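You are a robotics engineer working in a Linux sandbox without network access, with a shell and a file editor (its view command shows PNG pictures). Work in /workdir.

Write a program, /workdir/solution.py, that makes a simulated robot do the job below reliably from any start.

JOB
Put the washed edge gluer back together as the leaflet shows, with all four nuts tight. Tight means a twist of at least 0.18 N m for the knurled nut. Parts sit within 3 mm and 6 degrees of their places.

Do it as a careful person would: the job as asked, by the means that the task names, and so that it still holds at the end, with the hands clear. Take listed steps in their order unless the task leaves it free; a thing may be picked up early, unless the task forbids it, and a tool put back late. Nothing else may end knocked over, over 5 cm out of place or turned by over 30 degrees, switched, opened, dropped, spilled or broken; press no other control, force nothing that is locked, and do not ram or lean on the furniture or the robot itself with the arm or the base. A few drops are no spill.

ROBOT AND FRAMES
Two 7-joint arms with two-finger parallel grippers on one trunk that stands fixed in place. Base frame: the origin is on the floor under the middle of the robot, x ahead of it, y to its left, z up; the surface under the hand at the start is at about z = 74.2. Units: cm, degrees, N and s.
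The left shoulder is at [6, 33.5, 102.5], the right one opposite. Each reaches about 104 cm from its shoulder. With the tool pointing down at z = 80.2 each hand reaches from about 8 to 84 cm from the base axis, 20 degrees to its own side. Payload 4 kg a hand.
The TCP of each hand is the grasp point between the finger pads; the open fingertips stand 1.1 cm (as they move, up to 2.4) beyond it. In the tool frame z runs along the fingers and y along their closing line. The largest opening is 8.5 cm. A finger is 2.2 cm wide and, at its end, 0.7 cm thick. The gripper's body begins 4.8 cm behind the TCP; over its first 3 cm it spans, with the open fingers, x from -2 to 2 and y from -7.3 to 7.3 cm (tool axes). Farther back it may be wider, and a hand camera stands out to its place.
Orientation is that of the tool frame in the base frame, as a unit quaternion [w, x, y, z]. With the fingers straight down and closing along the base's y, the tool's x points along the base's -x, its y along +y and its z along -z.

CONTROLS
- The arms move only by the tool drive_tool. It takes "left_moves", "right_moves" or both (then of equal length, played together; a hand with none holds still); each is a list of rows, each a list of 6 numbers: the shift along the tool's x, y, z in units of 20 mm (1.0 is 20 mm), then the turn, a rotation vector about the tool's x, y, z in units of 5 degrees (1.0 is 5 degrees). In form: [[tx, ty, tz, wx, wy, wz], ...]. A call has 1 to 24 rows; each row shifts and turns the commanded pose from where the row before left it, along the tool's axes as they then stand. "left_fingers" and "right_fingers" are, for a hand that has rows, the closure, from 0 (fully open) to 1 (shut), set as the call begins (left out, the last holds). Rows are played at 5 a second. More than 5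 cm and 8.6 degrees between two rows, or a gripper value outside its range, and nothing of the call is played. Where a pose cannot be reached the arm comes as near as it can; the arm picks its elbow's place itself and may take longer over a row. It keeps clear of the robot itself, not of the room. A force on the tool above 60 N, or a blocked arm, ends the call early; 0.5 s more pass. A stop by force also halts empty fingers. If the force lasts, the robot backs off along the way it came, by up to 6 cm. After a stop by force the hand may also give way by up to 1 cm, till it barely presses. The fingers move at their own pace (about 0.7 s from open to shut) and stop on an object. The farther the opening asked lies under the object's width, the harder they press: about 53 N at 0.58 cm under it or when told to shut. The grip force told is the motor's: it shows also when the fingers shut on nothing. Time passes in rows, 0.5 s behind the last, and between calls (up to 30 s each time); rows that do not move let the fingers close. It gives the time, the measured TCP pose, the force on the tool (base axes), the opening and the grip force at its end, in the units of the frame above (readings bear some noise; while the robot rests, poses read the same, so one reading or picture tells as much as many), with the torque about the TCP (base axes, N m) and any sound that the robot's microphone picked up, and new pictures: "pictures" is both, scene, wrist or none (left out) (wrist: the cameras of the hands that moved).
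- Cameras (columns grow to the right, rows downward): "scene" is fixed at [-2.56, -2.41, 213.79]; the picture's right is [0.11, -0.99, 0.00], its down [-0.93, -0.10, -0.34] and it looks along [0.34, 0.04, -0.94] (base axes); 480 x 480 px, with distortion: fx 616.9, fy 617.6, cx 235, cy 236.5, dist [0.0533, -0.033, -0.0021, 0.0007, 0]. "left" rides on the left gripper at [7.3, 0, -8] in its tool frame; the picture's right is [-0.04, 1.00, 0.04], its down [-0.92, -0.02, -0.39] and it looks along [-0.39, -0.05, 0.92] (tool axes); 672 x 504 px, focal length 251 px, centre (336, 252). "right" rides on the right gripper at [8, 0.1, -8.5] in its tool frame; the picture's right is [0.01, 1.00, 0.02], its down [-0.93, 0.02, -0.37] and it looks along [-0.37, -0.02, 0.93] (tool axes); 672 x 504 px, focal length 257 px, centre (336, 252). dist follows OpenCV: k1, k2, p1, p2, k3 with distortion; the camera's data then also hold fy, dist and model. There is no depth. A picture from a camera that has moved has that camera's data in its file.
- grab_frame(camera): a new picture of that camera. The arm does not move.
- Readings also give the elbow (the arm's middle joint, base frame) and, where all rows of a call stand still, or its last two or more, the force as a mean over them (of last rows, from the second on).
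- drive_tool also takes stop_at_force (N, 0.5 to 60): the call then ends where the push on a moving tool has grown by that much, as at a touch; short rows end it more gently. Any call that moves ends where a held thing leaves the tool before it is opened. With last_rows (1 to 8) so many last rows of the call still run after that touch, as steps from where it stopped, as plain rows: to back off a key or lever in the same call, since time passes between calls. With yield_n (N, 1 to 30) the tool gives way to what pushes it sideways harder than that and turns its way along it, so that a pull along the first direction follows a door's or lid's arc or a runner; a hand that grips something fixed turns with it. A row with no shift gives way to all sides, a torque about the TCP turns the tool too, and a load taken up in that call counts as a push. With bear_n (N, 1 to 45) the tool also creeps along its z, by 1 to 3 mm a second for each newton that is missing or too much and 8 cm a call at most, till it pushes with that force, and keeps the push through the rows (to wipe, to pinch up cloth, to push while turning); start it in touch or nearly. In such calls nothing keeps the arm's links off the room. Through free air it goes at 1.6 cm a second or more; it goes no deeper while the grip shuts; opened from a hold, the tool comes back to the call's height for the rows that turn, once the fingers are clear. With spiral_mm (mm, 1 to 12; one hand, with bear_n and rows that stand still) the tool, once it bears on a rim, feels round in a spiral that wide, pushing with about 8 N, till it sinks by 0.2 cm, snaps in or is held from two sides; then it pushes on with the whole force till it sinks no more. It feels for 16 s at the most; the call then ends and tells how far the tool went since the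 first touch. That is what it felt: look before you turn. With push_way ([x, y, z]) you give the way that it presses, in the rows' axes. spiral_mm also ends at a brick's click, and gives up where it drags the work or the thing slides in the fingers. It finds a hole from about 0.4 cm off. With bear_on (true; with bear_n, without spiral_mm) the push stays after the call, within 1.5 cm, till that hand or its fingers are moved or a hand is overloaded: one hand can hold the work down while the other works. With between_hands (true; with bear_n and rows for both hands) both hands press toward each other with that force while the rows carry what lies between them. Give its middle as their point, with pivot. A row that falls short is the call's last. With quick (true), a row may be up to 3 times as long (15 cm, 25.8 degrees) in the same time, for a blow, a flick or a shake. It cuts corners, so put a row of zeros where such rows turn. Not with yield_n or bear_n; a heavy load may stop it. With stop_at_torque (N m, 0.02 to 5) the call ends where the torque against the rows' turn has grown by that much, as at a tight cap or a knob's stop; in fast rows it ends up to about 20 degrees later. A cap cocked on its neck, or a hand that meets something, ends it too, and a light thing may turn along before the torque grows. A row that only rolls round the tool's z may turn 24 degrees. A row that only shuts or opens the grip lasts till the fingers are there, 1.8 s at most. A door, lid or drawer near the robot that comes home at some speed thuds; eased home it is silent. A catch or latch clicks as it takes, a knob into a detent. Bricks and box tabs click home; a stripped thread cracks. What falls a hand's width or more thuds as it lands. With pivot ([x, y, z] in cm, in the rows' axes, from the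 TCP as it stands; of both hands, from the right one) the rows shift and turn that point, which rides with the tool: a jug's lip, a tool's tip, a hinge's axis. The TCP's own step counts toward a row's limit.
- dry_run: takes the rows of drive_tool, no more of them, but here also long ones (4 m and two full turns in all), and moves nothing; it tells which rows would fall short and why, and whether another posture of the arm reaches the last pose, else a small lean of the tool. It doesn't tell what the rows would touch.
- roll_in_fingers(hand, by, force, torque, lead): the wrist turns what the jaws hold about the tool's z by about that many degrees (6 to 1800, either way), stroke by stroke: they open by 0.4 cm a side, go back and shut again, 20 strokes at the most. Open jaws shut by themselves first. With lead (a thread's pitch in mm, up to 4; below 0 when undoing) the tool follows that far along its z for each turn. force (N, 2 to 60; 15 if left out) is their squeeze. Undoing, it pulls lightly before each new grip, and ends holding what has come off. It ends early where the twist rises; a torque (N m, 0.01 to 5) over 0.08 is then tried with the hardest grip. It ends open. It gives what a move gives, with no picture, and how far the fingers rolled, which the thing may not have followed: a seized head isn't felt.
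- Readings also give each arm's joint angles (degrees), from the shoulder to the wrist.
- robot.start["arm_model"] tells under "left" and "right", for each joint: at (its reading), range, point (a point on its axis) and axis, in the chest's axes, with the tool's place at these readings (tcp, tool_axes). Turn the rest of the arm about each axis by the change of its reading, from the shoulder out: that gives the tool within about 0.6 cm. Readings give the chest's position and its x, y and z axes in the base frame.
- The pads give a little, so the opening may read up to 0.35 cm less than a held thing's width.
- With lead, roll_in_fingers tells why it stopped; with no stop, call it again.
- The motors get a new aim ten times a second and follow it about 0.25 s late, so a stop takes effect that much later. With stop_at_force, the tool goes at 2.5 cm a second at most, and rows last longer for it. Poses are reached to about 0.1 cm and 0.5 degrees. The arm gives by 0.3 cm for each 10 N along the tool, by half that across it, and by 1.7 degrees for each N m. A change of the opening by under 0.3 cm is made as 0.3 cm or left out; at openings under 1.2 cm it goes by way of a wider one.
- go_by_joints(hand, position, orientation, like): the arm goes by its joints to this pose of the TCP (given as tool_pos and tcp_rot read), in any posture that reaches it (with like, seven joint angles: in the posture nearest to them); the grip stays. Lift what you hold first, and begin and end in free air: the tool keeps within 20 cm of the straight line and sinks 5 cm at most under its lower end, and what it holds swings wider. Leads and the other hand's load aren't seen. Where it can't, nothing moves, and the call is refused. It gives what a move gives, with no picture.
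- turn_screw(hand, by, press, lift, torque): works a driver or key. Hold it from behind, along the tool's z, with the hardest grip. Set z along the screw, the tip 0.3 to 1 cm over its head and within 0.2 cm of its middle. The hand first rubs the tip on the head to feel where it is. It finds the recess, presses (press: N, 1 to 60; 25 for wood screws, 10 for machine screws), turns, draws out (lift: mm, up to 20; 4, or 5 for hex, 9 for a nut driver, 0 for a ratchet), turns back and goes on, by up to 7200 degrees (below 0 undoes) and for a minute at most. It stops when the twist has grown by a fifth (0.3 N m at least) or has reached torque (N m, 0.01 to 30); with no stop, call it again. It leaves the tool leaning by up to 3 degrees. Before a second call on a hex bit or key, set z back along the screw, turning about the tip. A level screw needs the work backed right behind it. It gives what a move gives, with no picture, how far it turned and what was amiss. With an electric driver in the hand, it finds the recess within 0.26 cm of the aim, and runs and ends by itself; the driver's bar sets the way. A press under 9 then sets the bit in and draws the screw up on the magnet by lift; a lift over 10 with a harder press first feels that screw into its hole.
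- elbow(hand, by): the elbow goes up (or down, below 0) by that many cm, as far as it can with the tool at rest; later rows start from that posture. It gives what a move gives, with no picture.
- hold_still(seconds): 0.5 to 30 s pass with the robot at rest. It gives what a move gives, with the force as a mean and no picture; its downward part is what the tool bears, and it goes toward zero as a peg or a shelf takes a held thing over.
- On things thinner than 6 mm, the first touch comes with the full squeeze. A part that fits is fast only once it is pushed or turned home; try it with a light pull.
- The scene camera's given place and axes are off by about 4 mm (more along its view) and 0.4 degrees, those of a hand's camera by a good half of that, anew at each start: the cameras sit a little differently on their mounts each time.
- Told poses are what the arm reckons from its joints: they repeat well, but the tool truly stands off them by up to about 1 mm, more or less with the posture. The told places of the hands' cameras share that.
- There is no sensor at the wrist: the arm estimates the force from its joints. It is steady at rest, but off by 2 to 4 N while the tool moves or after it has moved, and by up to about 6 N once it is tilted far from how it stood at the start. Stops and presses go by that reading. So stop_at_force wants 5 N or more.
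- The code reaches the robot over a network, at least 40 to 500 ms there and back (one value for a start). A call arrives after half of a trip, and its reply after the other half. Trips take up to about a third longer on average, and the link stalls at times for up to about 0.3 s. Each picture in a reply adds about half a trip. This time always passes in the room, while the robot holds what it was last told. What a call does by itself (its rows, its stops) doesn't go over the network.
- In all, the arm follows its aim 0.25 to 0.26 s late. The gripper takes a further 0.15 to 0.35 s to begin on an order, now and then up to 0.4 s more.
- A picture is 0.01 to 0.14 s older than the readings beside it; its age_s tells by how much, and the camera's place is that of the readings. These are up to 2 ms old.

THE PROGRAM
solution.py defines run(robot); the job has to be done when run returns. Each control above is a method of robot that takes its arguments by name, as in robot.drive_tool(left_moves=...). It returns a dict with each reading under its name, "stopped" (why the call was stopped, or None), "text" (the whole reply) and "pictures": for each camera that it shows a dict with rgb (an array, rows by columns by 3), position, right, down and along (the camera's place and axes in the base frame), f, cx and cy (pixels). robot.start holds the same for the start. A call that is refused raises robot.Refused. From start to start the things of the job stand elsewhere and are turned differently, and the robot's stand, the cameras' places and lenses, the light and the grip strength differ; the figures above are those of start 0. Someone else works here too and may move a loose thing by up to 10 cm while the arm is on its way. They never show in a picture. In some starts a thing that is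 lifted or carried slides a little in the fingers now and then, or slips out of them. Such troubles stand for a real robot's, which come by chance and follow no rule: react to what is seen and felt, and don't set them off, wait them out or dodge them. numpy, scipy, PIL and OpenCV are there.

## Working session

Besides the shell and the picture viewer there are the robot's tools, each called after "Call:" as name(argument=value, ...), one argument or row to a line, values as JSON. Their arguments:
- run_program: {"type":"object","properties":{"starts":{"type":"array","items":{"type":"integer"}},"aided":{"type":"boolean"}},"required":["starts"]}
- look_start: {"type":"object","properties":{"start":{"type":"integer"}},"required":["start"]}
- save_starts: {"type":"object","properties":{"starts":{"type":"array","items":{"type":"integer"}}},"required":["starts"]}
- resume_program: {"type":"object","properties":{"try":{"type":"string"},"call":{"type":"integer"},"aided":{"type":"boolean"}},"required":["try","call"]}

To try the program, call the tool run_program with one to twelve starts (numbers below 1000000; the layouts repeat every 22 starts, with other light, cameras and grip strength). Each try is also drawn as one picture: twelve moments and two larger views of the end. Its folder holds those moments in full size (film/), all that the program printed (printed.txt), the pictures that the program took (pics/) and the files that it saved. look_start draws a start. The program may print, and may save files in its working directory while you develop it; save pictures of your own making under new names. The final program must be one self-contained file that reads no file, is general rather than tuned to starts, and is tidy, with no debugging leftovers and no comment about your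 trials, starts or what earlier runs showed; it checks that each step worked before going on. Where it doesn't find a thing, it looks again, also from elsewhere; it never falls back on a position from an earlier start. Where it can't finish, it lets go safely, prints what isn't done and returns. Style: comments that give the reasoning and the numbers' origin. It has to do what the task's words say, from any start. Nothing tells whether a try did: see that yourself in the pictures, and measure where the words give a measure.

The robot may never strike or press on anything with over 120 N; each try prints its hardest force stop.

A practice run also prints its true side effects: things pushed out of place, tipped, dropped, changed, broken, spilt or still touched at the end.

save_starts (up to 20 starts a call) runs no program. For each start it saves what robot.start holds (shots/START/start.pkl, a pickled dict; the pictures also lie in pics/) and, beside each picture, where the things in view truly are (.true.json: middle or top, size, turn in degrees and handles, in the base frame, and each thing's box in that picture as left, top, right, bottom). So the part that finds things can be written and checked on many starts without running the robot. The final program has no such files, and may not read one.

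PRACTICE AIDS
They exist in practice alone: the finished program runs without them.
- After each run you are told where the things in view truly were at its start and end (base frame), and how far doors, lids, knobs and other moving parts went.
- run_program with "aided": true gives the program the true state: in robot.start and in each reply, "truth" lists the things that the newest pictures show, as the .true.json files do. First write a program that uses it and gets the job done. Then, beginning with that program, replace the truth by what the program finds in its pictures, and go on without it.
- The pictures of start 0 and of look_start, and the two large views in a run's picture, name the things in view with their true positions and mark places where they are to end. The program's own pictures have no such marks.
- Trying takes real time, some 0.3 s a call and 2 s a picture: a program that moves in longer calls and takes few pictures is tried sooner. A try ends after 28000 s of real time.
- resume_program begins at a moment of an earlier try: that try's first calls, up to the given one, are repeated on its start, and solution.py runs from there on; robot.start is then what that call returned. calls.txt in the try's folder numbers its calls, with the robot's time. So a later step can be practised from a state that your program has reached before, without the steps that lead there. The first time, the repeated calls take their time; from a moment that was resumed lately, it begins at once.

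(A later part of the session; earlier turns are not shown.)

```bash
cd /workdir && cat src/50_arm.py src/60_world.py
```

```text
# ----------------------------------------------------------------------------------------------
# The arms
# ----------------------------------------------------------------------------------------------
def tool_down(position, camera_side, lean=0.0):
    """Tool pose with the fingers down and the hand camera toward the heading camera_side.

    A positive lean tips the fingers toward the camera's side, which lifts the camera.
    """
    return pose(position, turn(camera_side * Z) @ turn(180 * X) @ turn(lean * Y))


class Kinematics:
    """One arm's joints, kept in the elbow-up posture (third joint at 0), clear of the room."""

    SHORTEST, LONGEST = 25.3, 72.7  # stretch; the elbow's range allows 24.3 to 73.5 cm

    def __init__(self, model, chest):
        self.at, self.limits = np.array(model["at"]), np.array(model["range"])
        self.points = apply(chest, model["point"])
        self.axes = unit(np.array(model["axis"]) @ chest[:3, :3].T)
        self.tool = chest @ pose(model["tcp"], turn(turn_vector(np.transpose(model["tool_axes"]))))
        self.shoulder = self.points[1]
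        self.wrist = apply(inverse(self.tool), self.points[5])

    def forward(self, joints):
        """The tool's pose and its Jacobian (cm and degrees for each degree of a joint)."""
        moved, points, axes = np.eye(4), [], []
        for point, axis, rotation in zip(self.points, self.axes, turn(self.axes * (joints - self.at)[:, None])):
            points.append(apply(moved, point))
            axes.append(moved[:3, :3] @ axis)
            moved = moved @ pose(point - rotation @ point, rotation)
        tool = moved @ self.tool
        return tool, np.c_[np.radians(np.cross(axes, tool[:3, 3] - points)), axes].T

    def stretch(self, tool):
        """Distance from shoulder to wrist."""
        return np.linalg.norm(apply(tool, self.wrist) - self.shoulder)

    def solve(self, tool, roll_margin=2):
        """Joint angles for the pose, or None if it is out of reach or close to a joint's end."""
        if not self.SHORTEST < self.stretch(tool) < self.LONGEST:
            return None
        out = heading(apply(tool, self.wrist) - self.shoulder)
        joints = np.array([out * self.axes[0, 2], 40, 0, 80, 0, 60, 0])
        now, jacobian = self.forward(joints)
        joints[6] = turn_vector(tool[:3, :3] @ now[:3, :3].T) @ jacobian[3:, 6]
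        free = [0, 1, 3, 4, 5, 6]
        for _ in range(25):
            now, jacobian = self.forward(joints)
            error = np.r_[tool[:3, 3] - now[:3, 3], turn_vector(tool[:3, :3] @ now[:3, :3].T)]
            if np.abs(error).max() < 0.01:
                joints = wrap(joints)
                margin = np.minimum(joints - self.limits[:, 0], self.limits[:, 1] - joints)
                return joints if margin.min() > 2 and margin[6] > roll_margin else None
            step = np.linalg.lstsq(jacobian[:, free], error, rcond=None)[0]
            joints[free] += step * min(1, 20 / np.abs(step).max())
        return None


class Trouble(Exception):
    """A step went wrong; a fresh look and another try may mend it."""


OPEN, WIDEST = 8.53, 8.1  # the fingers' opening, and the widest thing that they get round
# Paces in cm a row. A stop takes 0.25 s and the arm presses with 33 N for each cm that it is held
# back, so FAST is for free air only, and at CREEP a touch overshoots by no more than 6 N.
FAST, SLOW, FEEL, CREEP = 3.5, 0.9, 0.5, 0.15
TOUCH = 7  # N; the force reading wanders by up to 4 N in motion
TUG = 15  # N; that, and twice the weight of the heaviest part


class Arm:
    def __init__(self, robot, hand):
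        self.robot, self.hand, self.reading = robot, hand, robot.start
        self.side = 1 if hand == "left" else -1
        chest = pose(robot.start["chest position"], np.transpose(robot.start["chest axes"]))
        self.joints = Kinematics(robot.start["arm_model"][hand], chest)
        self.camera = Camera(robot.start["pictures"][hand], self.tool)
        self.outermost = 32  # how far to its side the hand travels: within the shoulder, till the bench is seen
        self.barred = []  # poses that the arm set out for and could not get to

    @property
    def tool(self):
        quaternion = np.roll(self.reading[f"{self.hand}_tcp_rot"], -1)
        return pose(self.reading[f"{self.hand}_tool_pos"], Rotation.from_quat(quaternion).as_matrix())

    @property
    def width(self):
        return self.reading[f"{self.hand}_width"]

    @property
    def angles(self):
        return np.array(self.reading[f"{self.hand}_joint angles"])

    def look(self):
        return View(self.robot.grab_frame(camera=self.hand)["pictures"][self.hand], self.camera, self.width)

    def drive(self, rows, **options):
        self.reading = self.robot.drive_tool(**{f"{self.hand}_moves": np.asarray(rows).tolist()}, **options)
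        return not self.reading["stopped"]

    def set_fingers(self, width):
        # The fingers may take 0.75 s to begin and 0.7 s to get there.
        self.drive(np.zeros((5, 6)), **{f"{self.hand}_fingers": float(np.clip(1 - width / OPEN, 0, 1))})

    def move(self, *legs, **options):
        """Goes in straight lines; each leg is (pose, pace). Tells whether nothing stopped it."""
        way = [self.tool]
        for goal, pace in legs:
            distance, angle = gap(way[-1], goal)
            way += between(way[-1], goal, int(max(distance / pace, angle / 6)) + 1)
        steps = [inverse(a) @ b for a, b in zip(way, way[1:])]
        rows = [np.r_[step[:3, 3] / 2, turn_vector(step[:3, :3]) / 5] for step in steps]
        return all(self.drive(rows[first:first + 24], **options) for first in range(0, len(rows), 24))

    def feel_in(self):
        """Presses down lightly and circles by 2 mm, till a held part's holes find their pins."""
        self.drive(np.zeros((10, 6)), bear_n=10, spiral_mm=2, push_way=(-self.tool[2, :3]).tolist())

    def nearest(self, tool):
        """The pose, drawn level toward the shoulder as far as the reach demands."""
        inward = unit((self.joints.shoulder - tool[:3, 3]) * (X + Y))
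        nearer = (pose(back * inward) @ tool for back in np.arange(0, 60, 0.5))
        return next((near for near in nearer if self.joints.stretch(near) < self.joints.LONGEST), tool)

    def aloft(self, tool, height):
        """The pose lifted to the height, drawn off the wall and righted till the wrist is well bent."""
        place, righting = [*tool[:2, 3], max(tool[2, 3], height)], turn_between(tool[:3, 2], -Z)
        for share in np.linspace(0, 1, 5):
            lifted = pose(place, turn(share * righting) @ tool[:3, :3])
            out = (self.side * apply(lifted, [0 * Z, self.joints.wrist])[:, 1]).max() - self.outermost
            lifted = self.nearest(pose(-self.side * max(out, 0) * Y) @ lifted)
            joints = self.joints.solve(lifted)
            if joints is not None and abs(joints[4]) < 70 and joints[5] > 35:
                break
        return lifted

    def go_by_joints(self, tool, joints):
        self.reading = self.robot.go_by_joints(
            hand=self.hand, position=tool[:3, 3].tolist(), like=joints.tolist(),
            orientation=np.roll(Rotation.from_matrix(tool[:3, :3]).as_quat(), 1).tolist())
        return not self.reading["stopped"]

    def swing(self, tool):
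        """Goes by the joints, which also restores the elbow-up posture."""
        tool = self.nearest(tool)
        goal = self.joints.solve(tool)
        if goal is None:
            raise Trouble(f"a pose is out of the {self.hand} arm's reach")
        with contextlib.suppress(self.robot.Refused):
            return self.go_by_joints(tool, goal)
        # A way that leads through the straight wrist is found only in short steps.
        for joints in np.linspace(self.angles, goal, 2 + int(np.abs(goal - self.angles).max() / 14))[1:-1]:
            with contextlib.suppress(self.robot.Refused):
                if not self.go_by_joints(self.joints.forward(joints)[0], joints):
                    return False
        return self.go_by_joints(tool, goal)

    def glide(self, goal):
        """Goes straight through free air, slowly at the end."""
        joints = self.joints.solve(goal)
        # Where the forearm has to roll much, rows would swing the elbow out to the wall instead.
        if joints is not None and abs(joints[4] - self.angles[4]) > 25:
            return all(self.swing(tool) for tool in between(self.tool, goal, 3))
        near = pose(min(3, gap(self.tool, goal)[0]) * unit((self.tool - goal)[:3, 3])) @ goal
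        return self.move((near, FAST), (goal, SLOW))

    def rise(self, height):
        lifted = self.aloft(self.tool, height)
        return gap(self.tool, lifted)[0] < 0.5 or self.glide(lifted)

    def travel(self, goal, height):
        """Up to the height, across, and down to the goal."""
        self.barred.append(goal)
        arrived = self.rise(height) and self.swing(self.aloft(goal, height)) and (goal[2, 3] > height + 1 or self.glide(goal))
        if arrived or "left the tool" in self.reading["stopped"]:
            self.barred.pop()
        return arrived


def arm_for(arms, point):
    return max(arms, key=lambda arm: arm.side * point[1])


# ----------------------------------------------------------------------------------------------
# What is known of the bench
# ----------------------------------------------------------------------------------------------
AREA = (16, -62), (90, 62)  # all of the bench that the arms reach
SURE = 0.66  # likeness: parts score 0.7 to 1, look-alikes seldom more than 0.6


def best(found):
    """The entry with the highest first item."""
    return max(found, key=lambda entry: entry[0])


def recognise(kind, guess, views, others, yaws=(0, 180)):
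    """The likeness and pose of a lying part within 1.2 cm of the guess."""
    found = []
    for yaw in yaws:
        axes = pose(guess[:3, 3], turn(heading(guess[:3, 0]) * Z))
        # A roller may lie on its rest or lean on it; all else lies flat.
        wide = [1.2, 1.2, 1.2, 0, 12, 25] if kind.rolls else [1.2, 1.2, 0, 0, 0, 90]
        start = search(kind.shape, moved(axes, np.r_[0, 0, 0, yaw * Z]) @ guess, views, wide, others, axes)
        axes = pose(start[:3, 3], turn(heading(start[:3, 0]) * Z))
        where = fit(kind.shape, start, views, [1, 1, 0.5, 0, 5 * kind.rolls, 6], (4, 3, 2, 2), others, axes)
        # The bench's height is known better than a few pictures tell a part's.
        if not kind.rolls and abs((where - start)[2, 3]) < 0.5:
            where = fit(kind.shape, start, views, [1, 1, 0, 0, 0, 6], (4, 3, 2, 2), others, axes)
        found.append((likeness(kind.shape, where, views, others), where))
    return best(found)


def locate(shape, guess, views, spread, others, axes=None):
    """The likeness and pose of the better of two fits: from the guess, and from a search round it."""
    starts = guess, search(shape, guess, views, spread, others, axes)
    fits = [fit(shape, start, views, spread, others=others, axes=axes) for start in starts]
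    return best([(likeness(shape, where, views, others), where) for where in fits])


def way_round(kind, guess, views, others, turns, spread):
    """Of the given turns of a part, the one that explains most edges: holes, grooves, lips and collars decide."""
    found, colour = [], None if kind.rolls else kind.shape.paints[0][0]
    for vector in turns:
        where = fit(kind.shape, guess @ spun(vector), views, kind.free(spread), others=others, axes=guess @ spun(vector))
        found.append((evidence(kind.shape, where, views, others, colour), where))
    log(" way_round", [int(f[0]) for f in found])
    return best(found)[1]


class World:
    def __init__(self):
        self.frame, self.scale, self.bench, self.relief = None, 0.96, 74.2, None
        self.kinds, self.parts, self.random = [], [], np.random.default_rng(0)
        self.cradles = []  # (shape, pose) of the roller rest, once it is seen
        self.snags = []  # tool poses that the fingers could not get down to

    def place_of(self, part):
        return part.pose if part.seat is None else self.frame @ part.seat

    def things(self, but=None):
        """(shape, pose) of each thing whose place is known."""
        known = [(part.kind.shape, self.place_of(part)) for part in self.parts if part is not but]
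        return [(frame_shape(self.scale), self.frame), *self.cradles, *(thing for thing in known if thing[1] is not None)]

    def fitted(self, frame):
        return [(part.kind.shape, frame @ part.seat) for part in self.parts if part.seat is not None]

    def free_seats(self, kind):
        taken = [part.seat[:3, 3] for part in self.parts if part.kind is kind and part.seat is not None]
        return [self.frame @ pose(seat) for seat in kind.seats if all(np.linalg.norm(seat - other) > 1 for other in taken)]

    def bare_places(self, part):
        """Some poses just over the bench with room for the part, within both arms' reach if there are such."""
        radius = np.linalg.norm(part.kind.shape.points, axis=1).max() + 2
        spots = np.array(self.relief.bare_spots(radius)).reshape(-1, 3)
        for shape, where in self.things(but=part):
            spots = spots[shape.distance(apply(inverse(where), spots)) > radius]
        spots = sorted(spots, key=lambda spot: np.hypot(spot[0] - 42, 1.5 * spot[1]))[:20]
        # They differ from call to call, so a place that led nowhere is not chosen again and again.
        return np.array([pose(spot + 0.4 * Z, turn(self.random.uniform(0, 360) * Z)) for spot in 2 * spots])

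    def find_frame(self, views):
        shape, found = frame_shape(self.scale), [(0, None)]
        for guess in Plan(views, (22, -35), (85, 35)).matches(shape, pose(self.bench * Z), 2):
            near = nearest_views(views, guess[:3, 3], 5)
            # From above the plate looks much the same every way round; the edges decide.
            for yaw in range(0, 360, 90):
                where = search(shape, guess @ spun(yaw * Z), near, [2.5, 2.5, 0.5, 0, 0, 8])
                where = fit(shape, where, near, [2, 2, 2, 0, 0, 5], (8, 6, 4, 3, 2), self.fitted(where))
                found.append((edge_support(shape, where, near, self.fitted(where)), where))
        support, where = best(found)
        log("find_frame", sorted([round(f[0], 2) for f in found]))
        if support < 0.3:
            raise Trouble("the gluer's frame is not in sight")
        self.frame = where

    def frame_as_seen(self, views, others=()):
        """The frame's exact pose in these pictures, or None if it no longer stands where it stood."""
        shape, others = frame_shape(self.scale), self.fitted(self.frame) + list(others)
        frame = fit(shape, self.frame, views, [1, 1, 0.3, 0, 0, 3], (8, 6, 4, 3, 2, 2), others)
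        log(" frame", (frame - self.frame)[:3, 3], gap(frame, self.frame)[1], edge_support(shape, frame, views, others), show=(shape, frame, views[0], others))
        if edge_support(shape, frame, views, others) < 0.42:
            return None
        self.frame = raised(frame, self.bench - frame[2, 3])
        return frame

    def find_cradle(self, views):
        shape, found, self.cradles = cradle_shape(self.scale), [(0, None)], []
        for guess in Plan(views, *AREA).matches(shape, pose((self.bench + 1.76 * self.scale) * Z), 3):
            near, others = nearest_views(views, guess[:3, 3], 4), self.things()
            for yaw, flip in itertools.product((0, 90), (0, 180)):
                where = search(shape, guess @ spun(yaw * Z) @ spun(flip * X), near, [2.5, 2.5, 0, 0, 0, 20], others)
                where = fit(shape, where, near, [1, 1, 0.2, 2, 2, 5], others=others)
                found.append((likeness(shape, where, near, others), where))
        score, where = best(found)
        log("cradle", sorted([round(float(f[0]), 2) for f in found])[-4:], where)
        self.cradles = [(shape, where)] if score > SURE - 0.1 else []

    def find_parts(self, parts, views, low, high, any_face):
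        """Gives each of the parts the pose at which it is seen lying in the area, if it is."""
        plan, found, others = Plan(views, low, high), [], self.things()
        for kind in dict.fromkeys(part.kind for part in parts):
            for rest in kind.rests()[:None if any_face else 1]:
                for guess in plan.matches(kind.shape, raised(rest, self.bench + 0.5 * kind.rolls), len(kind.seats) + 6):
                    found.append((*recognise(kind, guess, nearest_views(views, guess[:3, 3], 4), others), kind))
        # The best matches come first, and no two parts can be in one place.
        for score, where, kind in sorted(found, key=lambda entry: -entry[0]):
            part = next((part for part in parts if part.kind is kind and part.pose is None), None)
            inside = any(other.kind.contains(other.pose, where[:3, 3]) for other in self.parts if other.pose is not None)
            if part and score > SURE and not inside:
                part.pose = where
                log("found", kind.name, score, where, "vs truth", versus(kind, where))

    def find_tumbled(self, part, views, low, high, guesses):
        """The likeliest pose of a part that may lean on something, or lie on the gluer."""
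        shape, found, others = part.kind.shape, [(0, None)], self.things(but=part)
        for guess in guesses + tumbled_matches(shape, views, np.r_[low, self.bench], np.r_[high, self.bench + 13], others):
            near = nearest_views(views, guess[:3, 3], 6)
            beside = [thing for thing in others if gap(thing[1], guess)[0] < 22]
            where = search(shape, guess, near, [0.5, 0.5, 0.8, 15, 15, 10], beside)
            where = fit(shape, where, near, [1, 1, 1, 10, 10, 10], others=beside)
            # Edges count for more here: a turned shape fits into many a patch of its colour.
            found.append((likeness(shape, where, near, beside) * edge_support(shape, where, near, beside), where))
        log("tumbled", sorted([round(f[0], 2) for f in found])[-6:], best(found)[1], "vs truth", best(found)[1] is not None and versus(part.kind, best(found)[1]))
        return best(found)[1]

    def settled(self, kind, where):
        """The pose made exactly flat, if the part lies on the bench with one of its faces."""
        for rest, way in itertools.product(kind.rests(), kind.ways(where)):
            up = way[:3, :3] @ rest[2, :3]
            if not kind.rolls and angle_between(up, Z) < 8 and abs(way[2, 3] - self.bench - rest[2, 3]) < 0.17:
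                return pose([*way[:2, 3], self.bench + rest[2, 3]], turn(turn_between(up, Z)) @ way[:3, :3])
        return where
```

```bash
cd /workdir && cat src/70_plan.py src/90_run.py devtail.py x4.py
```

```text
# ----------------------------------------------------------------------------------------------
# Choosing the arm and the grip
# ----------------------------------------------------------------------------------------------
LOOK_RISE = 8  # from this far over its grip the hand camera sees a whole part, past the fingertips
TAKE_GAP, RELEASE_GAP = 1.4, 0.7  # how much wider than the part the fingers open
DETOUR, HOPELESS = 50, 500  # costs: of setting a part down on the way, and of a plan not worth trying


@dataclasses.dataclass(eq=False)
class Transfer:
    """One way to take a part and put it somewhere."""

    cost: float
    part: Part
    arm: Arm
    hold: np.ndarray  # the tool's pose in the part's axes
    width: float
    start: np.ndarray
    goal: np.ndarray
    seat: np.ndarray  # the goal in the frame's axes, or None if the goal is on the bench

    @property
    def threaded(self):
        """Whether this is a nut that is on its stud already."""
        kind = self.part.kind
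        return kind.screws and self.seat is not None and gap(self.start, self.goal)[0] < kind.entry + 0.3


def pose_cost(world, arm, tool, width, rise, obstacles, limit=np.inf):
    """How awkward a tool pose is: one for each degree of lean, much more for coming near anything."""
    lean, stretch = angle_between(tool[:3, 2], -Z), arm.joints.stretch(raised(tool, rise))
    cost = lean + 2 * max(stretch - 68, 0) + 0.3 * max(-arm.side * tool[1, 3], 0)
    cost += sum(100 for snag in world.snags if gap(snag, tool)[0] < 3 and abs(snag[:3, 1] @ tool[:3, 1]) > 0.9)
    cost += sum(200 for barred in arm.barred if np.less(gap(barred, tool), (15, 30)).all())
    # The wrist has to stay ahead of the trunk, and farther across than 20 cm the other arm is parked.
    wrist = apply(tool, arm.joints.wrist)
    cost += 10 * (max(23 - wrist[0], 0) + max(-20 - arm.side * wrist[1], 0))
    if cost > limit or lean > 60 or arm.side * tool[1, 3] < -20 or stretch > arm.joints.LONGEST:
        return np.inf
    hand = gripper_shape(round(min(width, OPEN), 1), True)
    points = apply(tool, hand.points)
    # A wall stands nearly 3 cm off the bench's edge.
    walled = world.relief.walls[world.relief.cells(points - 2 * arm.side * Y)]
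    cost += 0.2 * world.relief.covers(points).sum() + 5 * walled.sum() + 1000 * max(world.bench - points[:, 2].min(), 0)
    for shape, where in obstacles:
        if cost < limit and np.linalg.norm((where - tool)[:2, 3]) < 25 + lean / 3:
            clear = min(shape.distance(apply(inverse(where), points)).min(),
                        hand.distance(apply(inverse(tool) @ where, shape.points)).min())
            cost += 500 * max(-clear, 0) + 20 * max(0.6 - clear, 0)
    joints = arm.joints.solve(tool, roll_margin=12) if cost < limit else None
    if joints is None:
        return np.inf
    # Where the wrist is straight, or has to pass through that, a small move of the tool whirls the forearm round.
    return cost + max(abs(joints[4]) - 70, 0) + 3 * max(20 - joints[5], 0) + (joints[6] / 100) ** 2


def carrying_height(world, transfer, goal, highest):
    """The lowest height at which hand and part swing to the goal 1.5 cm over everything."""
    arm, part = transfer.arm, transfer.part
    load = apply(inverse(transfer.hold), part.kind.shape.points)
    points = np.vstack([load, gripper_shape(round(arm.width, 1), True).points])[::3]
    # It is never lower than the gluer, since the map misses clear glass.
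    for height in np.arange(world.bench + OVER_ALL * world.scale - (load @ arm.tool[2, :3]).min(), highest, 3):
        ends = arm.aloft(arm.tool, height), arm.aloft(goal, height)
        joints = [arm.joints.solve(end) for end in ends]
        if all(angles is not None for angles in joints):
            swing = [arm.joints.forward(angles)[0] for angles in np.linspace(*joints, 30)]
            way = [*np.linspace(arm.tool, ends[0], 4), *swing, *np.linspace(ends[1], goal, 4)][1:-1]
            swept = np.vstack([apply(raised(tool, -1.5), points) for tool in way])
            if not world.relief.covers(swept).any() and all(shape.distance(apply(inverse(where), swept)).min() > 0
                                                            for shape, where in world.things(but=part)):
                return height
    return highest


def cheapest_way(world, part, arm, places, hold, width, rise, limit=HOPELESS):
    """(cost, pose) of the least awkward way round for the held part at one of the places."""
    obstacles, found = world.things(but=part), (np.inf, None)
    ways = np.concatenate([part.kind.ways(place) for place in places])
    for way in ways[np.argsort((ways @ hold)[:, 2, 2].round(3), kind="stable")]:
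        cost = pose_cost(world, arm, way @ hold, width, rise, obstacles, limit)
        if cost < limit:
            # A small gain is not worth the search.
            found, limit = (cost, way), 0.9 * cost - 3
    return found


def best_transfer(world, arms, part, starts, goals, to_seat, limit=HOPELESS):
    """The least awkward way to bring the part from a start to a goal; its cost is infinite if there is none."""
    kind, found = part.kind, Transfer(np.inf, *[None] * 7)
    # A nut is screwed on by the wrist's roll, so the tool has to stand along its axis.
    holds = kind.holds([0] if kind.screws else [0, -12, 12, -24, 24]) if to_seat or kind.rolls else kind.all_round_holds()
    for (hold, width), arm in itertools.product(holds, arms):
        # The camera sees little of a part that sits between close fingers, or behind them; a shallow grip is weak.
        aside, _, beyond = inverse(hold)[:3, 3]
        cost = 15 * (width < 2) + 15 * max(-aside - 2, 0) + 2 * abs(aside) + 20 * max(beyond - finger_tip(width), 0)
        taking, way = cheapest_way(world, part, arm, starts, hold, width + TAKE_GAP, LOOK_RISE, limit - cost)
        if way is not None:
            putting, goal = cheapest_way(world, part, arm, goals, hold, width + RELEASE_GAP, kind.hover, limit - cost - taking)
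            if goal is not None:
                seat = inverse(world.frame) @ goal if to_seat else None
                found = Transfer(cost + taking + putting, part, arm, hold, width, way, goal, seat)
                limit = 0.95 * found.cost - 2
    return found


def next_transfer(world, arms, part):
    """Straight to a seat if that goes well; else onto bare bench, upright or a quarter turn nearer to it."""
    kind, seats = part.kind, world.free_seats(part.kind)
    seats = [seat for seat in seats if gap(seat, part.pose)[0] < 2] or seats
    found = best_transfer(world, arms, part, [part.pose], seats, True)
    if found.cost > DETOUR and len(world.bare_places(part)):
        places = [list(world.bare_places(part) @ rest) for rest in kind.rests()]
        lowest, onward = found.cost, best_transfer(world, arms, part, places[0], seats, True).cost
        for goals in sorted(places, key=lambda goals: kind.turns_from_upright(goals[0])):
            # A quarter turn costs some 120, most of it lean, and one more detour.
            turns = kind.turns_from_upright(goals[0])
            later = onward + DETOUR + (120 + DETOUR) * turns
            if 0 < turns == kind.turns_from_upright(part.pose) and later < lowest:
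                # If the part can only be moved, then to a place where it can be turned.
                nearer = [place for same in places for place in same if kind.turns_from_upright(place) == turns - 1]
                turning = best_transfer(world, [arm_for(arms, part.pose[:3, 3])], part, goals, nearer, False)
                goals = [turning.start] if turning.cost < np.inf else goals
            first = best_transfer(world, arms, part, [part.pose], goals, False, min(lowest - later, HOPELESS))
            if first.cost + later < lowest:
                found, lowest = first, first.cost + later
    if found.cost == np.inf:
        raise Trouble(f"no arm can bring the {kind.name} to its seat")
    return found


def run(robot):
    job = Job(robot)
    try:
        job.assemble()
    finally:
        job.finish()


# ---------------------------------------------------------------- development only
import pickle, time, os, base64, zlib, traceback
_D = dict(n=0, calls=0, t=0.0, t0=time.time(), shots=[], robot=None)
import builtins
def print(*a): builtins.print('c%d' % _D['calls'], *[str(x).replace('Trouble: ', '')[:300 if len(a) > 1 else 60] for x in a])
def _f(x):
    if isinstance(x, np.ndarray) and x.shape == (4, 4):
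        return '<%s yaw %.1f tilt %.1f>' % (_f(x[:3, 3]), heading(x[:3, 0]), angle_between(x[:3, 2], Z))
    if isinstance(x, (np.ndarray, tuple, list)): return '[' + ' '.join(_f(v) for v in x) + ']'
    if isinstance(x, (float, np.floating)): return '%.2f' % x
    return str(x)
def log(*a, show=None):
    tag = ''
    if show:
        sh, T, v = show[:3]; others = show[3] if len(show) > 3 else ()
        _D['n'] += 1; tag = ' #%d' % _D['n']
        try:
            P, _ = sh.outline(apply(inverse(T), v.eye)); W = apply(T, P); uv = v.project(W); ok = v.shows(W, others)
            lo = np.maximum(uv.min(0) - 25, 0); hi = np.minimum(uv.max(0) + 25, v.size); k = min(600 / (hi - lo)[0], 450 / (hi - lo)[1])
            im = cv2.warpAffine(v.rgb, np.array([[k, 0, -k * lo[0]], [0, k, -k * lo[1]]]), (600, 450), flags=cv2.INTER_CUBIC)
            for p in (uv[ok] - lo) * k: cv2.circle(im, (int(p[0] * 16), int(p[1] * 16)), 12, (255, 0, 255), -1, cv2.LINE_AA, 4)
            cv2.putText(im, tag + str(a[0]), (0, 18), 0, .6, (255, 255, 0))
            cv2.imwrite('o%03d.jpg' % _D['n'], im[:, :, ::-1])
            _D['shots'].append((_D['n'], a[0], T, v.index))
        except Exception as e: tag += repr(e)
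    with open('log.txt', 'a') as f: f.write('c%d %.0fs ' % (_D['calls'], _D['t']) + ' '.join(_f(x) for x in a) + tag + '\n')
def versus(kind, T):
    c = apply(T, np.array({'glue roller': (.75, 0, 0), 'glue wiper': (0, -.295, 0)}.get(kind.name, (0, 0, 0))) * kind.shape.scale)
    d = [t for t in _D.get('all', [])[-250:][::-1] if t['name'] == kind.name]
    if not d: return ''
    t = min(d, key=lambda t: np.linalg.norm(c - t['centre']))
    return _f(c - t['centre']) + (' yaw %d tilt %d' % (t['yaw'], t['tilt']) if t['tilt'] or len(kind.symmetries) == 1 else '')
class Spy:
    def __init__(s, r): s.r = r; s.start = r.start; s.Refused = r.Refused
    def __getattr__(s, n):
        def call(**k):
            _D['calls'] += 1; out = getattr(s.r, n)(**k); _D['t'] = out.get('time_s', _D['t']); _D['truth'] = out.get('truth') or _D.get('truth'); _D.setdefault('all', []).extend(out.get('truth') or [])
            snd = [l for l in out['text'].splitlines() if 'sound' in l or 'heard' in l]
            if out.get('stopped') and 'as much as' not in out['stopped'] and 'twist' not in out['stopped'] or snd: log('   !', n, str(out.get('stopped'))[:110], *snd)
            return out
        return call
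_look = Arm.look
def _look2(self):
    v = _look(self); v.index = _D['calls']
    with open('views.pkl', 'ab') as f: pickle.dump(dict(index=v.index, hand=self.hand, told=v.told, width=v.width, f=v.focal, c=v.centre + .5, truth=_D.get('truth')), f)
    return v
Arm.look = _look2
def state(job):
    w = job.world
    return dict(frame=w.frame, scale=w.scale, cradles=[c[1] for c in w.cradles], relief=w.relief and w.relief.__dict__, parts=[{k: v for k, v in p.__dict__.items() if k != 'kind'} for p in w.parts],
                cams=[a.camera.__dict__ for a in job.arms], joints=[a.joints.__dict__ for a in job.arms], calls=_D['calls'],
                readings=[{k: v for k, v in a.reading.items() if k.startswith(a.hand)} for a in job.arms])
def checkpoint(job):
    pickle.dump(state(job), open('state_%d.pkl' % _D['calls'], 'wb')); log('--- checkpoint, real %.0f s' % (time.time() - _D['t0']))
_init = Job.__init__
def _init2(self, robot):
    _D['job'] = self
    if not RESUME: return _init(self, robot)
    st = pickle.loads(zlib.decompress(base64.b64decode(RESUME)))
    def arm_init(a, robot, hand):
        i = hand == 'right'; a.robot, a.hand, a.reading, a.side = robot, hand, st['readings'][i], 1 - 2 * i; a.barred = []; a.outermost = min(39, st["relief"]["sides"][a.side] - 11)
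        a.joints = Kinematics.__new__(Kinematics); a.joints.__dict__ = st['joints'][i]
        a.camera = Camera.__new__(Camera); a.camera.__dict__ = st['cams'][i]
    Arm.__init__ = arm_init; _init(self, robot); w = self.world; _D['calls'] = st['calls']
    w.frame, w.scale = st['frame'], st['scale']; w.bench = w.frame[2, 3]; w.relief = Relief.__new__(Relief); w.relief.__dict__ = st['relief']
    w.cradles = [(cradle_shape(w.scale), T) for T in st.get('cradles', [])]
    w.kinds = make_kinds(w.scale); w.parts = [Part(k) for k in w.kinds for _ in k.seats]
    for p, d in zip(w.parts, st['parts']): p.__dict__.update(d)
Job.__init__ = _init2
_persist = Job.persist
def _persist2(self, step, tries):
    if RESUME and (step == self.survey or getattr(step, 'func', 0) == self.fit_part and step.args[0].seat is not None): return True
    return _persist(self, step, tries)
Job.persist = _persist2
_run = run
def run(robot):
    Job.TRIES = 12
    try: _run(Spy(robot))
    except Exception: log(traceback.format_exc()); print(traceback.format_exc()[-120:])
    pickle.dump((_D['shots'], state(_D['job'])), open('end.pkl', 'wb')); log('end, real %.0f s' % (time.time() - _D['t0']))
# dev only: deliberate drops on the real carrying path, to practise the recovery
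_rng=None; _dropped=set(); _seat=Job.seat; _fp=Job.fit_part; _lf=Job.look_for; _unseen={}
def _fp2(self,part):
    if part.kind.screws and part is not [p for p in self.world.parts if p.kind.screws][0]: return True
    if _unseen.get(part,0)>=2: return False
    return _fp(self,part)
def _lf2(self,part):
    try: _lf(self,part)
    except Trouble as t:
        if 'not in sight' in str(t): _unseen[part]=_unseen.get(part,0)+1
        raise
def _seat2(self,transfer):
    global _rng
    _rng=_rng or np.random.default_rng(int(self.world.frame[0,3]*1000)); arm=transfer.arm
    if transfer.part not in _dropped:
        _dropped.add(transfer.part)
        if _rng.random()<(.95 if transfer.part.kind.screws else PDROP):
            share=_rng.uniform(*SHARE); goal=raised(transfer.goal@transfer.hold,transfer.part.kind.hover)
            h=carrying_height(self.world,transfer,goal,self.high)
            a,b=(arm.joints.solve(arm.aloft(t,h)) for t in (arm.tool,goal)); T=arm.joints.forward(a+share*(b-a))[0]
            self.park(self.arms[arm is self.arms[0]]); arm.rise(h+1); T[2,3]=h+1
            arm.swing(T@spun(_rng.uniform(*LEAN)*Y))
            arm.set_fingers(min(OPEN,arm.width+.6)); log('INJECT',transfer.part.kind.name,share,apply(inverse(self.world.frame),T[:3,3]))
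            arm.rise(h+6); arm.set_fingers(0); raise Trouble('drop '+transfer.part.kind.name)
    return _seat(self,transfer)
Job.seat=_seat2; Job.fit_part=_fp2; Job.look_for=_lf2
def print(*a): pass
def _assemble(self):
    if self.persist(self.survey,3):
        for part in self.world.parts:
            if not self.persist(functools.partial(self.fit_part,part),9):
                log('GAVEUP',part.kind.name)
                if part.kind.name not in ('knurled nut','glue wiper','delivery table'): return
Job.assemble=_assemble
PDROP=.45; SHARE=(0,1); LEAN=(-15,15)
```

```bash
cd /workdir && cat src/80_job.py
```

```text
# ----------------------------------------------------------------------------------------------
# The job
# ----------------------------------------------------------------------------------------------
class Job:
    TRIES = 20  # for each part; standing up a fallen one takes up to four of them

    def __init__(self, robot):
        self.robot, self.world = robot, World()
        self.arms = [Arm(robot, "left"), Arm(robot, "right")]
        self.surveys = 0
        self.held = None  # the transfer that is under way

    # Moving about and looking

    @property
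    def high(self):
        """Height for travel: a part that hangs 5 cm under the TCP still clears a bottle."""
        return self.world.bench + 26

    def park(self, arm):
        rest = tool_down((31, arm.outermost * arm.side, self.high + 3), 0)
        return gap(arm.tool, rest)[0] < 5 or arm.travel(rest, self.high)

    def go(self, arm, tool):
        other = self.arms[arm is self.arms[0]]
        if not self.park(other):
            raise Trouble(other.reading["stopped"])
        # A part is carried no higher than need be: the farther it falls, the farther it bounces.
        height = carrying_height(self.world, self.held, tool, self.high) if self.held else self.high
        log(" carry", height - self.world.bench) if self.held else None
        if not arm.travel(tool, height):
            raise Trouble(arm.reading["stopped"])

    def view_from(self, arm, tool):
        self.go(arm, tool)
        return arm.look()

    def survey(self):
        """Pictures of the whole bench, each time from somewhat other places; the obstacles are mapped anew."""
        world, views = self.world, []
        shift = 3 * np.sin(2.0 * self.surveys)
        self.surveys += 1
        for arm in self.arms[::-1]:
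            for x, y, lean in ((48, 38, 0), (64, 36, 10), (63, 12, 10), (47, 12, 0), (31, 12, 0), (31, 39, 0)):
                views.append(self.view_from(arm, tool_down((x + shift, arm.side * (y - abs(shift)), self.high + 3), 0, lean)))
            if arm.camera.bench is None:
                arm.camera.bench = bench_colour(views[-6:], world.bench)
        world.find_frame(views)
        for arm in self.arms:
            views += self.frame_views(arm)
        if not world.kinds:
            self.calibrate(views)
            world.find_parts(world.parts, views, *AREA, any_face=False)
        world.find_cradle(views)
        world.relief = Relief(views, (*AREA[0], world.bench), (*AREA[1], world.bench + 22), world.things())
        for arm in self.arms:
            # The camera swings 10.4 cm round the tool.
            arm.outermost = min(39, world.relief.sides[arm.side] - 11)
        log("sides", str(world.relief.sides))
        return views

    def frame_views(self, arm):
        """Three close pictures of the gluer from different sides."""
        centre, views = self.world.frame[:3, 3], []
        for side, lean in ((110, -10), (0, 10), (-110, -10)):
            side += heading(centre - arm.joints.shoulder)
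            tool = arm.nearest(tool_down(centre + 19 * Z - turn(side * Z) @ (2 * X), side, lean))
            if views:
                arm.swing(tool)
            else:
                self.go(arm, tool)
            views.append(arm.look())
        return views

    def calibrate(self, views):
        world = self.world
        frames, scales = zip(*(calibrate(arm.camera, [view for view in views if view.camera is arm.camera],
                                         world.frame, world.scale) for arm in self.arms))
        world.frame = pose(np.mean(frames, axis=0)[:3, 3], turn(heading(frames[0][:3, 0]) * Z))
        world.scale, world.bench = np.mean(scales), world.frame[2, 3]
        world.kinds = make_kinds(world.scale)
        world.parts = [Part(kind) for kind in world.kinds for _ in kind.seats]
        log("frame", world.frame, [str(round(s, 4)) for s in scales])

    def views_over(self, point):
        """Three pictures from above of all that lies within 20 cm of the point."""
        arm = arm_for(self.arms, point)
        x, y = np.clip(point[:2], (34, -33), (66, 38))
        return [self.view_from(arm, tool_down((x + ahead, y + aside, self.high + 2), 0, lean))
                for ahead, aside, lean in ((1, 8, 0), (-11, 0, 12), (-1, -8, 0))]

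    def views_round(self, point):
        """Pictures of the point from three sides, from as near as there is room for the hand."""
        arm, views = arm_for(self.arms, point), []
        arm.set_fingers(OPEN)
        for side in (0, 120, 240):
            tools = (arm.nearest(tool_down(point + height * Z + turn((side + more) * Z) @ (4 * X), side + more))
                     for height in (9, 14, 19, 24) for more in (0, -30, 30))
            tool = next((tool for tool in tools if pose_cost(self.world, arm, raised(tool, -2), OPEN, 2, self.world.things()) < 20), None)
            if tool is not None:
                views.append(self.view_from(arm, tool))
        return views

    def look_for(self, part):
        """Looks near where the part was lost, then over the whole bench; then from close by, to see how it lies."""
        world, kind = self.world, part.kind
        last_seen = [] if part.last_seen is None else [part.last_seen]
        for near in [where[:2, 3] for where in last_seen] + [None]:
            views, area = (self.survey(), AREA) if near is None else (self.views_over(near), (near - 22, near + 22))
            world.find_parts([part], views, *area, any_face=True)
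            guess, part.pose = part.pose, None
            if guess is None:
                if near is not None and np.linalg.norm(near - world.frame[:2, 3]) < 25:
                    views += self.frame_views(arm_for(self.arms, world.frame[:3, 3]))
                guess = world.find_tumbled(part, views, *area, last_seen)
            if guess is not None:
                point, others = guess[:3, 3], world.things()
                views = self.views_round(point) + nearest_views(views, point, 2)
                where = way_round(kind, guess, views, others, kind.look_alikes(), [0.5] * 3 + [5] * 3)
                if likeness(kind.shape, where, views, others) < 0.85:
                    guess = world.find_tumbled(part, views, point[:2] - 8, point[:2] + 8, [where])
                    where = way_round(kind, where if guess is None else guess, views, others, kind.look_alikes(), [0.5] * 3 + [5] * 3)
                log("inspect", kind.name, likeness(kind.shape, where, views, others), where, "vs truth", versus(kind, where), show=(kind.shape, where, views[0], others))
                if likeness(kind.shape, where, views, others) > SURE - 0.05 and evidence(kind.shape, where, views, others) > 0:
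                    part.pose = world.settled(kind, where)
                    return
        raise Trouble(f"the {kind.name} is not in sight")

    # Taking a part and putting it down

    def grip(self, transfer):
        """Looks at the part from close by and shuts the fingers on it."""
        arm, part, kind = transfer.arm, transfer.part, transfer.part.kind
        arm.set_fingers(transfer.width + TAKE_GAP)
        views, others = [self.view_from(arm, backed(transfer.start @ transfer.hold, LOOK_RISE))], self.world.things(but=part)
        score, where = locate(kind.shape, transfer.start, views, [1.3, 1.3, 0, 0, 0, 0 if kind.screws else 8], others)
        log("take", kind.name, arm.hand, "moved", gap(where, transfer.start), "like", likeness(kind.shape, where, views, others), "vs truth", versus(kind, where), show=(kind.shape, where, views[0]))
        part.lose(where)
        # One slanting picture tells less than those from all round did.
        if transfer.seat is None and angle_between((where @ transfer.hold)[:3, 2], -Z) > 30 and gap(where, transfer.start)[0] < 0.5:
            score, where = score + 0.15, transfer.start
        if score < SURE - 0.1:
            raise Trouble(f"the {kind.name} is no longer where it was")
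        if transfer.seat is not None and len(kind.symmetries) == 1 and gap(where, way_round(kind, where, views, others, [0 * Z, 180 * Z], [0.2, 0.2, 0, 0, 0, 1]))[1] > 90:
            raise Trouble(f"the {kind.name} lies the other way round")
        grip = where @ transfer.hold
        arm.move((backed(grip, 5), SLOW))
        arm.move((backed(grip, 4), FEEL), (grip, FEEL), stop_at_force=TOUCH)
        log(" down", (arm.tool - grip)[:3, 3])
        if gap(arm.tool, grip)[0] > 0.25:
            self.world.snags.append(grip)
            raise Trouble(f"the fingers did not get round the {kind.name}")
        arm.set_fingers(0)
        transfer.hold = inverse(where) @ arm.tool
        log(" width", arm.width, transfer.width, arm.reading[f"{arm.hand}_gripper_force"])
        seen = where if transfer.seat is None else self.held_pose(transfer, arm.look(), [4, 0, 0, 0, 0, 0])
        if abs(arm.width - transfer.width) > 0.35 or seen is None or gap(seen, where)[0] > 0.5:
            self.let_go(transfer)
            raise Trouble(f"the fingers missed the {kind.name}")

    def lift(self, transfer, height=LOOK_RISE):
        """Lifts the gripped part. One that has caught on something is let go, not torn loose."""
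        arm, self.held = transfer.arm, transfer
        grip = arm.tool
        if not arm.move((arm.nearest(raised(grip, height)), FEEL), stop_at_force=TUG):
            log(" lift", arm.reading["stopped"], arm.reading[f"{arm.hand}_wrist_force"])
            if self.still_holds():
                arm.move((grip, FEEL), stop_at_force=TUG)
                self.let_go(transfer)
            raise Trouble(f"the {transfer.part.kind.name} did not come up")
        log(" lifted", arm.reading[f"{arm.hand}_wrist_force"])

    def still_holds(self):
        """Whether a part is still between the fingers, which shut fully once it has slipped out."""
        if self.held:
            arm, part = self.held.arm, self.held.part
            arm.drive(np.zeros((3, 6)))
            if arm.width < 0.5:
                part.lose(arm.tool @ inverse(self.held.hold))
                self.held = None
        return self.held is not None

    @staticmethod
    def held_pose(transfer, view, spread):
        """The pose of the part between the fingers, or None if it is not there."""
        arm, shape = transfer.arm, transfer.part.kind.shape
        expected, pads, found = arm.tool @ inverse(transfer.hold), arm.tool @ pose(1.5 * Z), []
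        # One picture tells depth poorly, so a shift in it is read as a slide along the fingers,
        # which a touch makes good anyway, unless a slide across them fits clearly better.
        tight, loose = [0.02, 0.04, 0.1, 0.2, 0.4, 0.4], [0.2, 0.05, 0.2, 0.3, 3, 0.5]
        for wide, narrow, doubt in ((0, tight, 0), ([0, 0, spread[2], 0, 0, 0], tight, 0.05), (spread, loose, 0.15)):
            where = fit(shape, search(shape, expected, [view], wide, axes=pads), [view], narrow, axes=pads)
            found.append((edge_support(shape, where, [view]) - doubt, where))
        where = best(found)[1]
        log(" held", ["kept", "SUNK", "SLID"][int(np.argmax([f[0] for f in found]))], (inverse(pads) @ where @ inverse(expected) @ pads)[:3, 3], gap(where, expected)[1], [f[0] for f in found], "like", likeness(shape, where, [view]), "w", arm.width - transfer.width, "vs truth", versus(transfer.part.kind, where), show=(shape, where, view))
        return where if abs(arm.width - transfer.width) < 0.35 and likeness(shape, where, [view]) > 0.4 else None

    def set_down(self, transfer):
        """Lowers the held part onto the bench and lets go."""
        arm, tool = transfer.arm, transfer.goal @ transfer.hold
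        self.go(arm, raised(tool, LOOK_RISE))
        arm.move((raised(tool, 0.5), FEEL), (raised(tool, -1.2), CREEP), stop_at_force=TOUCH)
        self.let_go(transfer)

    def let_go(self, transfer):
        arm = transfer.arm
        arm.set_fingers(max(arm.width, transfer.width) + RELEASE_GAP)
        transfer.part.lose(arm.tool @ inverse(transfer.hold))
        self.held = None
        arm.move((backed(arm.tool, 3), FEEL), (arm.nearest(raised(backed(arm.tool, 3), LOOK_RISE - 3)), 2 * SLOW))

    def free_hands(self):
        """After trouble: sets down on bare bench what is still held, and lifts the hands."""
        if self.still_holds():
            transfer, part = self.held, self.held.part
            if transfer.arm.tool[2, 3] < self.high - 12:
                self.lift(transfer)
            places = [place @ part.kind.rests()[0] for place in self.world.bare_places(part)] + [transfer.start]
            goal = cheapest_way(self.world, part, transfer.arm, places, transfer.hold, transfer.width + RELEASE_GAP, LOOK_RISE)[1]
            transfer.goal = transfer.start if goal is None else goal
            self.set_down(transfer)
        for arm in self.arms:
            arm.rise(self.high)

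    # Fitting a part

    def aim(self, transfer):
        """The tool's pose that seats the held part. Part and frame are measured in one picture, so its errors cancel."""
        arm, kind, view = transfer.arm, transfer.part.kind, transfer.arm.look()
        # The flat pads leave the part free only to slide between them and to turn about their normal.
        held = self.held_pose(transfer, view, [1.2, 0, 1.0, 0, 18, 0])
        if held is None or kind.screws and angle_between(held[:3, 2], -arm.tool[:3, 2]) > 5:
            raise Trouble(f"the {kind.name} has slipped")
        transfer.hold = inverse(held) @ arm.tool
        frame = self.world.frame_as_seen([view], [(kind.shape, held)])
        if frame is None:
            self.free_hands()
            self.survey()
            raise Trouble("the gluer has been moved")
        return frame @ transfer.seat @ transfer.hold

    def seat(self, transfer):
        """Lowers the held part into its seat; a nut is screwed on."""
        arm, kind = transfer.arm, transfer.part.kind
        self.go(arm, raised(transfer.goal @ transfer.hold, kind.hover))
        for _ in range(3):
            home = self.aim(transfer)
            # The second move starts from the measured pose and so makes good what the first one missed.
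            if arm.move((raised(home, kind.hover - 0.5), FEEL), (raised(home, kind.entry + 0.8), FEEL), stop_at_force=TOUCH):
                entered = max(kind.entry - 1.5, 0.4)
                arm.move((raised(home, kind.entry + 0.3), FEEL), (raised(home, entered), CREEP),
                         (raised(home, 0.4), FEEL), (raised(home, -0.3), CREEP), stop_at_force=TOUCH)
            log(" seated", (arm.tool - home)[:3, 3], arm.reading[f"{arm.hand}_wrist_force"])
            left = (arm.tool - home)[2, 3]
            if kind.screws and left < kind.entry + 0.5:
                return self.screw_on(transfer, home)
            if 0.35 < left < kind.entry + 0.5:
                arm.feel_in()
                log(" FELT", (arm.tool - home)[:3, 3], arm.reading[f"{arm.hand}_wrist_force"], {k: v for k, v in arm.reading.items() if k not in self.robot.start and "mean" not in k})
            # Sideways the arm gives and the holes have play, by less than 0.5 cm in all.
            if (arm.tool - home)[2, 3] < 0.35 and np.linalg.norm((arm.tool - home)[:2, 3]) < 0.5:
                return
            self.lift(transfer, kind.hover - (arm.tool - home)[2, 3])
        raise Trouble(f"the {kind.name} does not go into its seat")

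    def screw_on(self, transfer, home):
        """Runs the nut down and tightens it."""
        arm, stops, misses, snug = transfer.arm, 0, 0, False
        # The thread is 6 to 7 turns long. The last twist is twice the 0.18 N m asked for, since the
        # torque reading is off by up to 0.15 N m; slick pads may slip short of that, so three stops do as well.
        for _ in range(14):
            arm.reading = self.robot.roll_in_fingers(hand=arm.hand, by=90 if snug else 540, torque=0.38 if snug else 0.25,
                                                     lead=THREAD_PITCH * self.world.scale)
            log(" roll", (arm.tool - home)[:3, 3], arm.reading["fingers rolled"], snug)
            why = arm.reading["stopped"] or ""
            stops, misses = stops + ("twist" in why), misses + ("nothing" in why)
            if "twist" in why and (snug or stops == 3):
                return
            if misses == 2:
                break
            if "nothing" in why:
                arm.set_fingers(transfer.width + RELEASE_GAP)
            snug = "twist" in why
            # The hand creeps as it rolls, so the open fingers are set back onto the stud's axis, deep round the nut.
            arm.move((tool_down(home[:3, 3] + (0.05 if snug else 0.15) * Z, heading(arm.tool[:3, 0])), CREEP), stop_at_force=TOUCH)
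        self.let_go(transfer)
        raise Trouble("a nut did not come tight")

    def check(self, transfer):
        """Counts the part as fitted only if pictures show it in its seat."""
        world, arm, part, kind = self.world, transfer.arm, transfer.part, transfer.part.kind
        views = [arm.look()]
        arm.move((arm.nearest(raised(arm.tool @ pose(-12 * X), self.high - arm.tool[2, 3])), FAST))
        views.append(arm.look())
        for closer in (False, True):
            views += self.frame_views(arm) if closer else []
            frame = world.frame_as_seen(views)
            if frame is None:
                views, frame = nearest_views(self.survey(), world.frame[:3, 3], 6), world.frame
            home, others = frame @ transfer.seat, [(frame_shape(world.scale), frame)] + world.fitted(frame)
            where = fit(kind.shape, home, views, kind.free([0.3, 0.3, 0.3, 3, 3, 3]), (8, 6, 4, 3, 2, 2), others, home)
            # A slim part's turn about its length is hard to see, so the corners stand in for the angle.
            corners = np.linalg.norm(apply(where - home, kind.shape.points), axis=1).max()
            log(" check", "AGAIN" if closer else "", (inverse(frame) @ where - transfer.seat)[:3, 3], corners, likeness(kind.shape, where, views, others), "vs truth", versus(kind, where), show=(kind.shape, where, views[0], others))
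            if gap(where, home)[0] < 0.27 and corners < 0.5 and likeness(kind.shape, where, views, others) > 0.55:
                part.seat = transfer.seat
                return
        score, where = locate(kind.shape, where, views, kind.free([1.5, 1.5, 1.5, 10, 10, 10]), others, home)
        part.pose = where if score > SURE else None
        raise Trouble(f"the {kind.name} does not sit right")

    def fit_part(self, part):
        """One try at the part. Tells whether it is fitted now, and not only laid ready for that."""
        checkpoint(self)
        if part.pose is None:
            self.look_for(part)
        transfer = next_transfer(self.world, self.arms, part)
        log("plan", part.kind.name, transfer.cost, transfer.arm.hand, transfer.hold, "" if transfer.seat is not None else ["DETOUR", transfer.goal])
        self.grip(transfer)
        if transfer.threaded:
            self.screw_on(transfer, raised(transfer.arm.tool, (transfer.goal - transfer.start)[2, 3]))
        else:
            self.lift(transfer)
            if transfer.seat is None:
                self.set_down(transfer)
                return False
            self.seat(transfer)
        self.let_go(transfer)
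        self.check(transfer)
        return True

    def persist(self, step, tries):
        """Repeats a step, each time with free hands, till it tells that it has worked."""
        for _ in range(tries):
            try:
                self.free_hands()
                if step():
                    return True
            except (Trouble, self.robot.Refused) as trouble:
                print(f"Trouble: {trouble}")
                log("TROUBLE", trouble)
        return False

    def assemble(self):
        """Fits the parts in the leaflet's order, up to the first one that cannot be fitted."""
        if self.persist(self.survey, 3):
            for part in self.world.parts:
                if not self.persist(functools.partial(self.fit_part, part), self.TRIES):
                    return

    def finish(self):
        """Lets go of what is still held, clears the hands and tells what is left undone."""
        if not self.persist(lambda: True, 3) and self.still_holds():
            # With no way to a bare spot, the part goes straight down till it rests on something.
            self.held.arm.move((raised(self.held.arm.tool, -30), FEEL), stop_at_force=TOUCH)
            self.let_go(self.held)
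        for arm in self.arms:
            self.persist(functools.partial(self.park, arm), 2)
        missing = [part.kind.name for part in self.world.parts if part.seat is None]
        if not self.world.parts:
            print("Not done: the gluer was not found, so nothing is fitted.")
        elif missing:
            print(f"Not done: still to be fitted are {', '.join(missing)}.")
        else:
            print("The gluer is put together and its four nuts are tight.")
```

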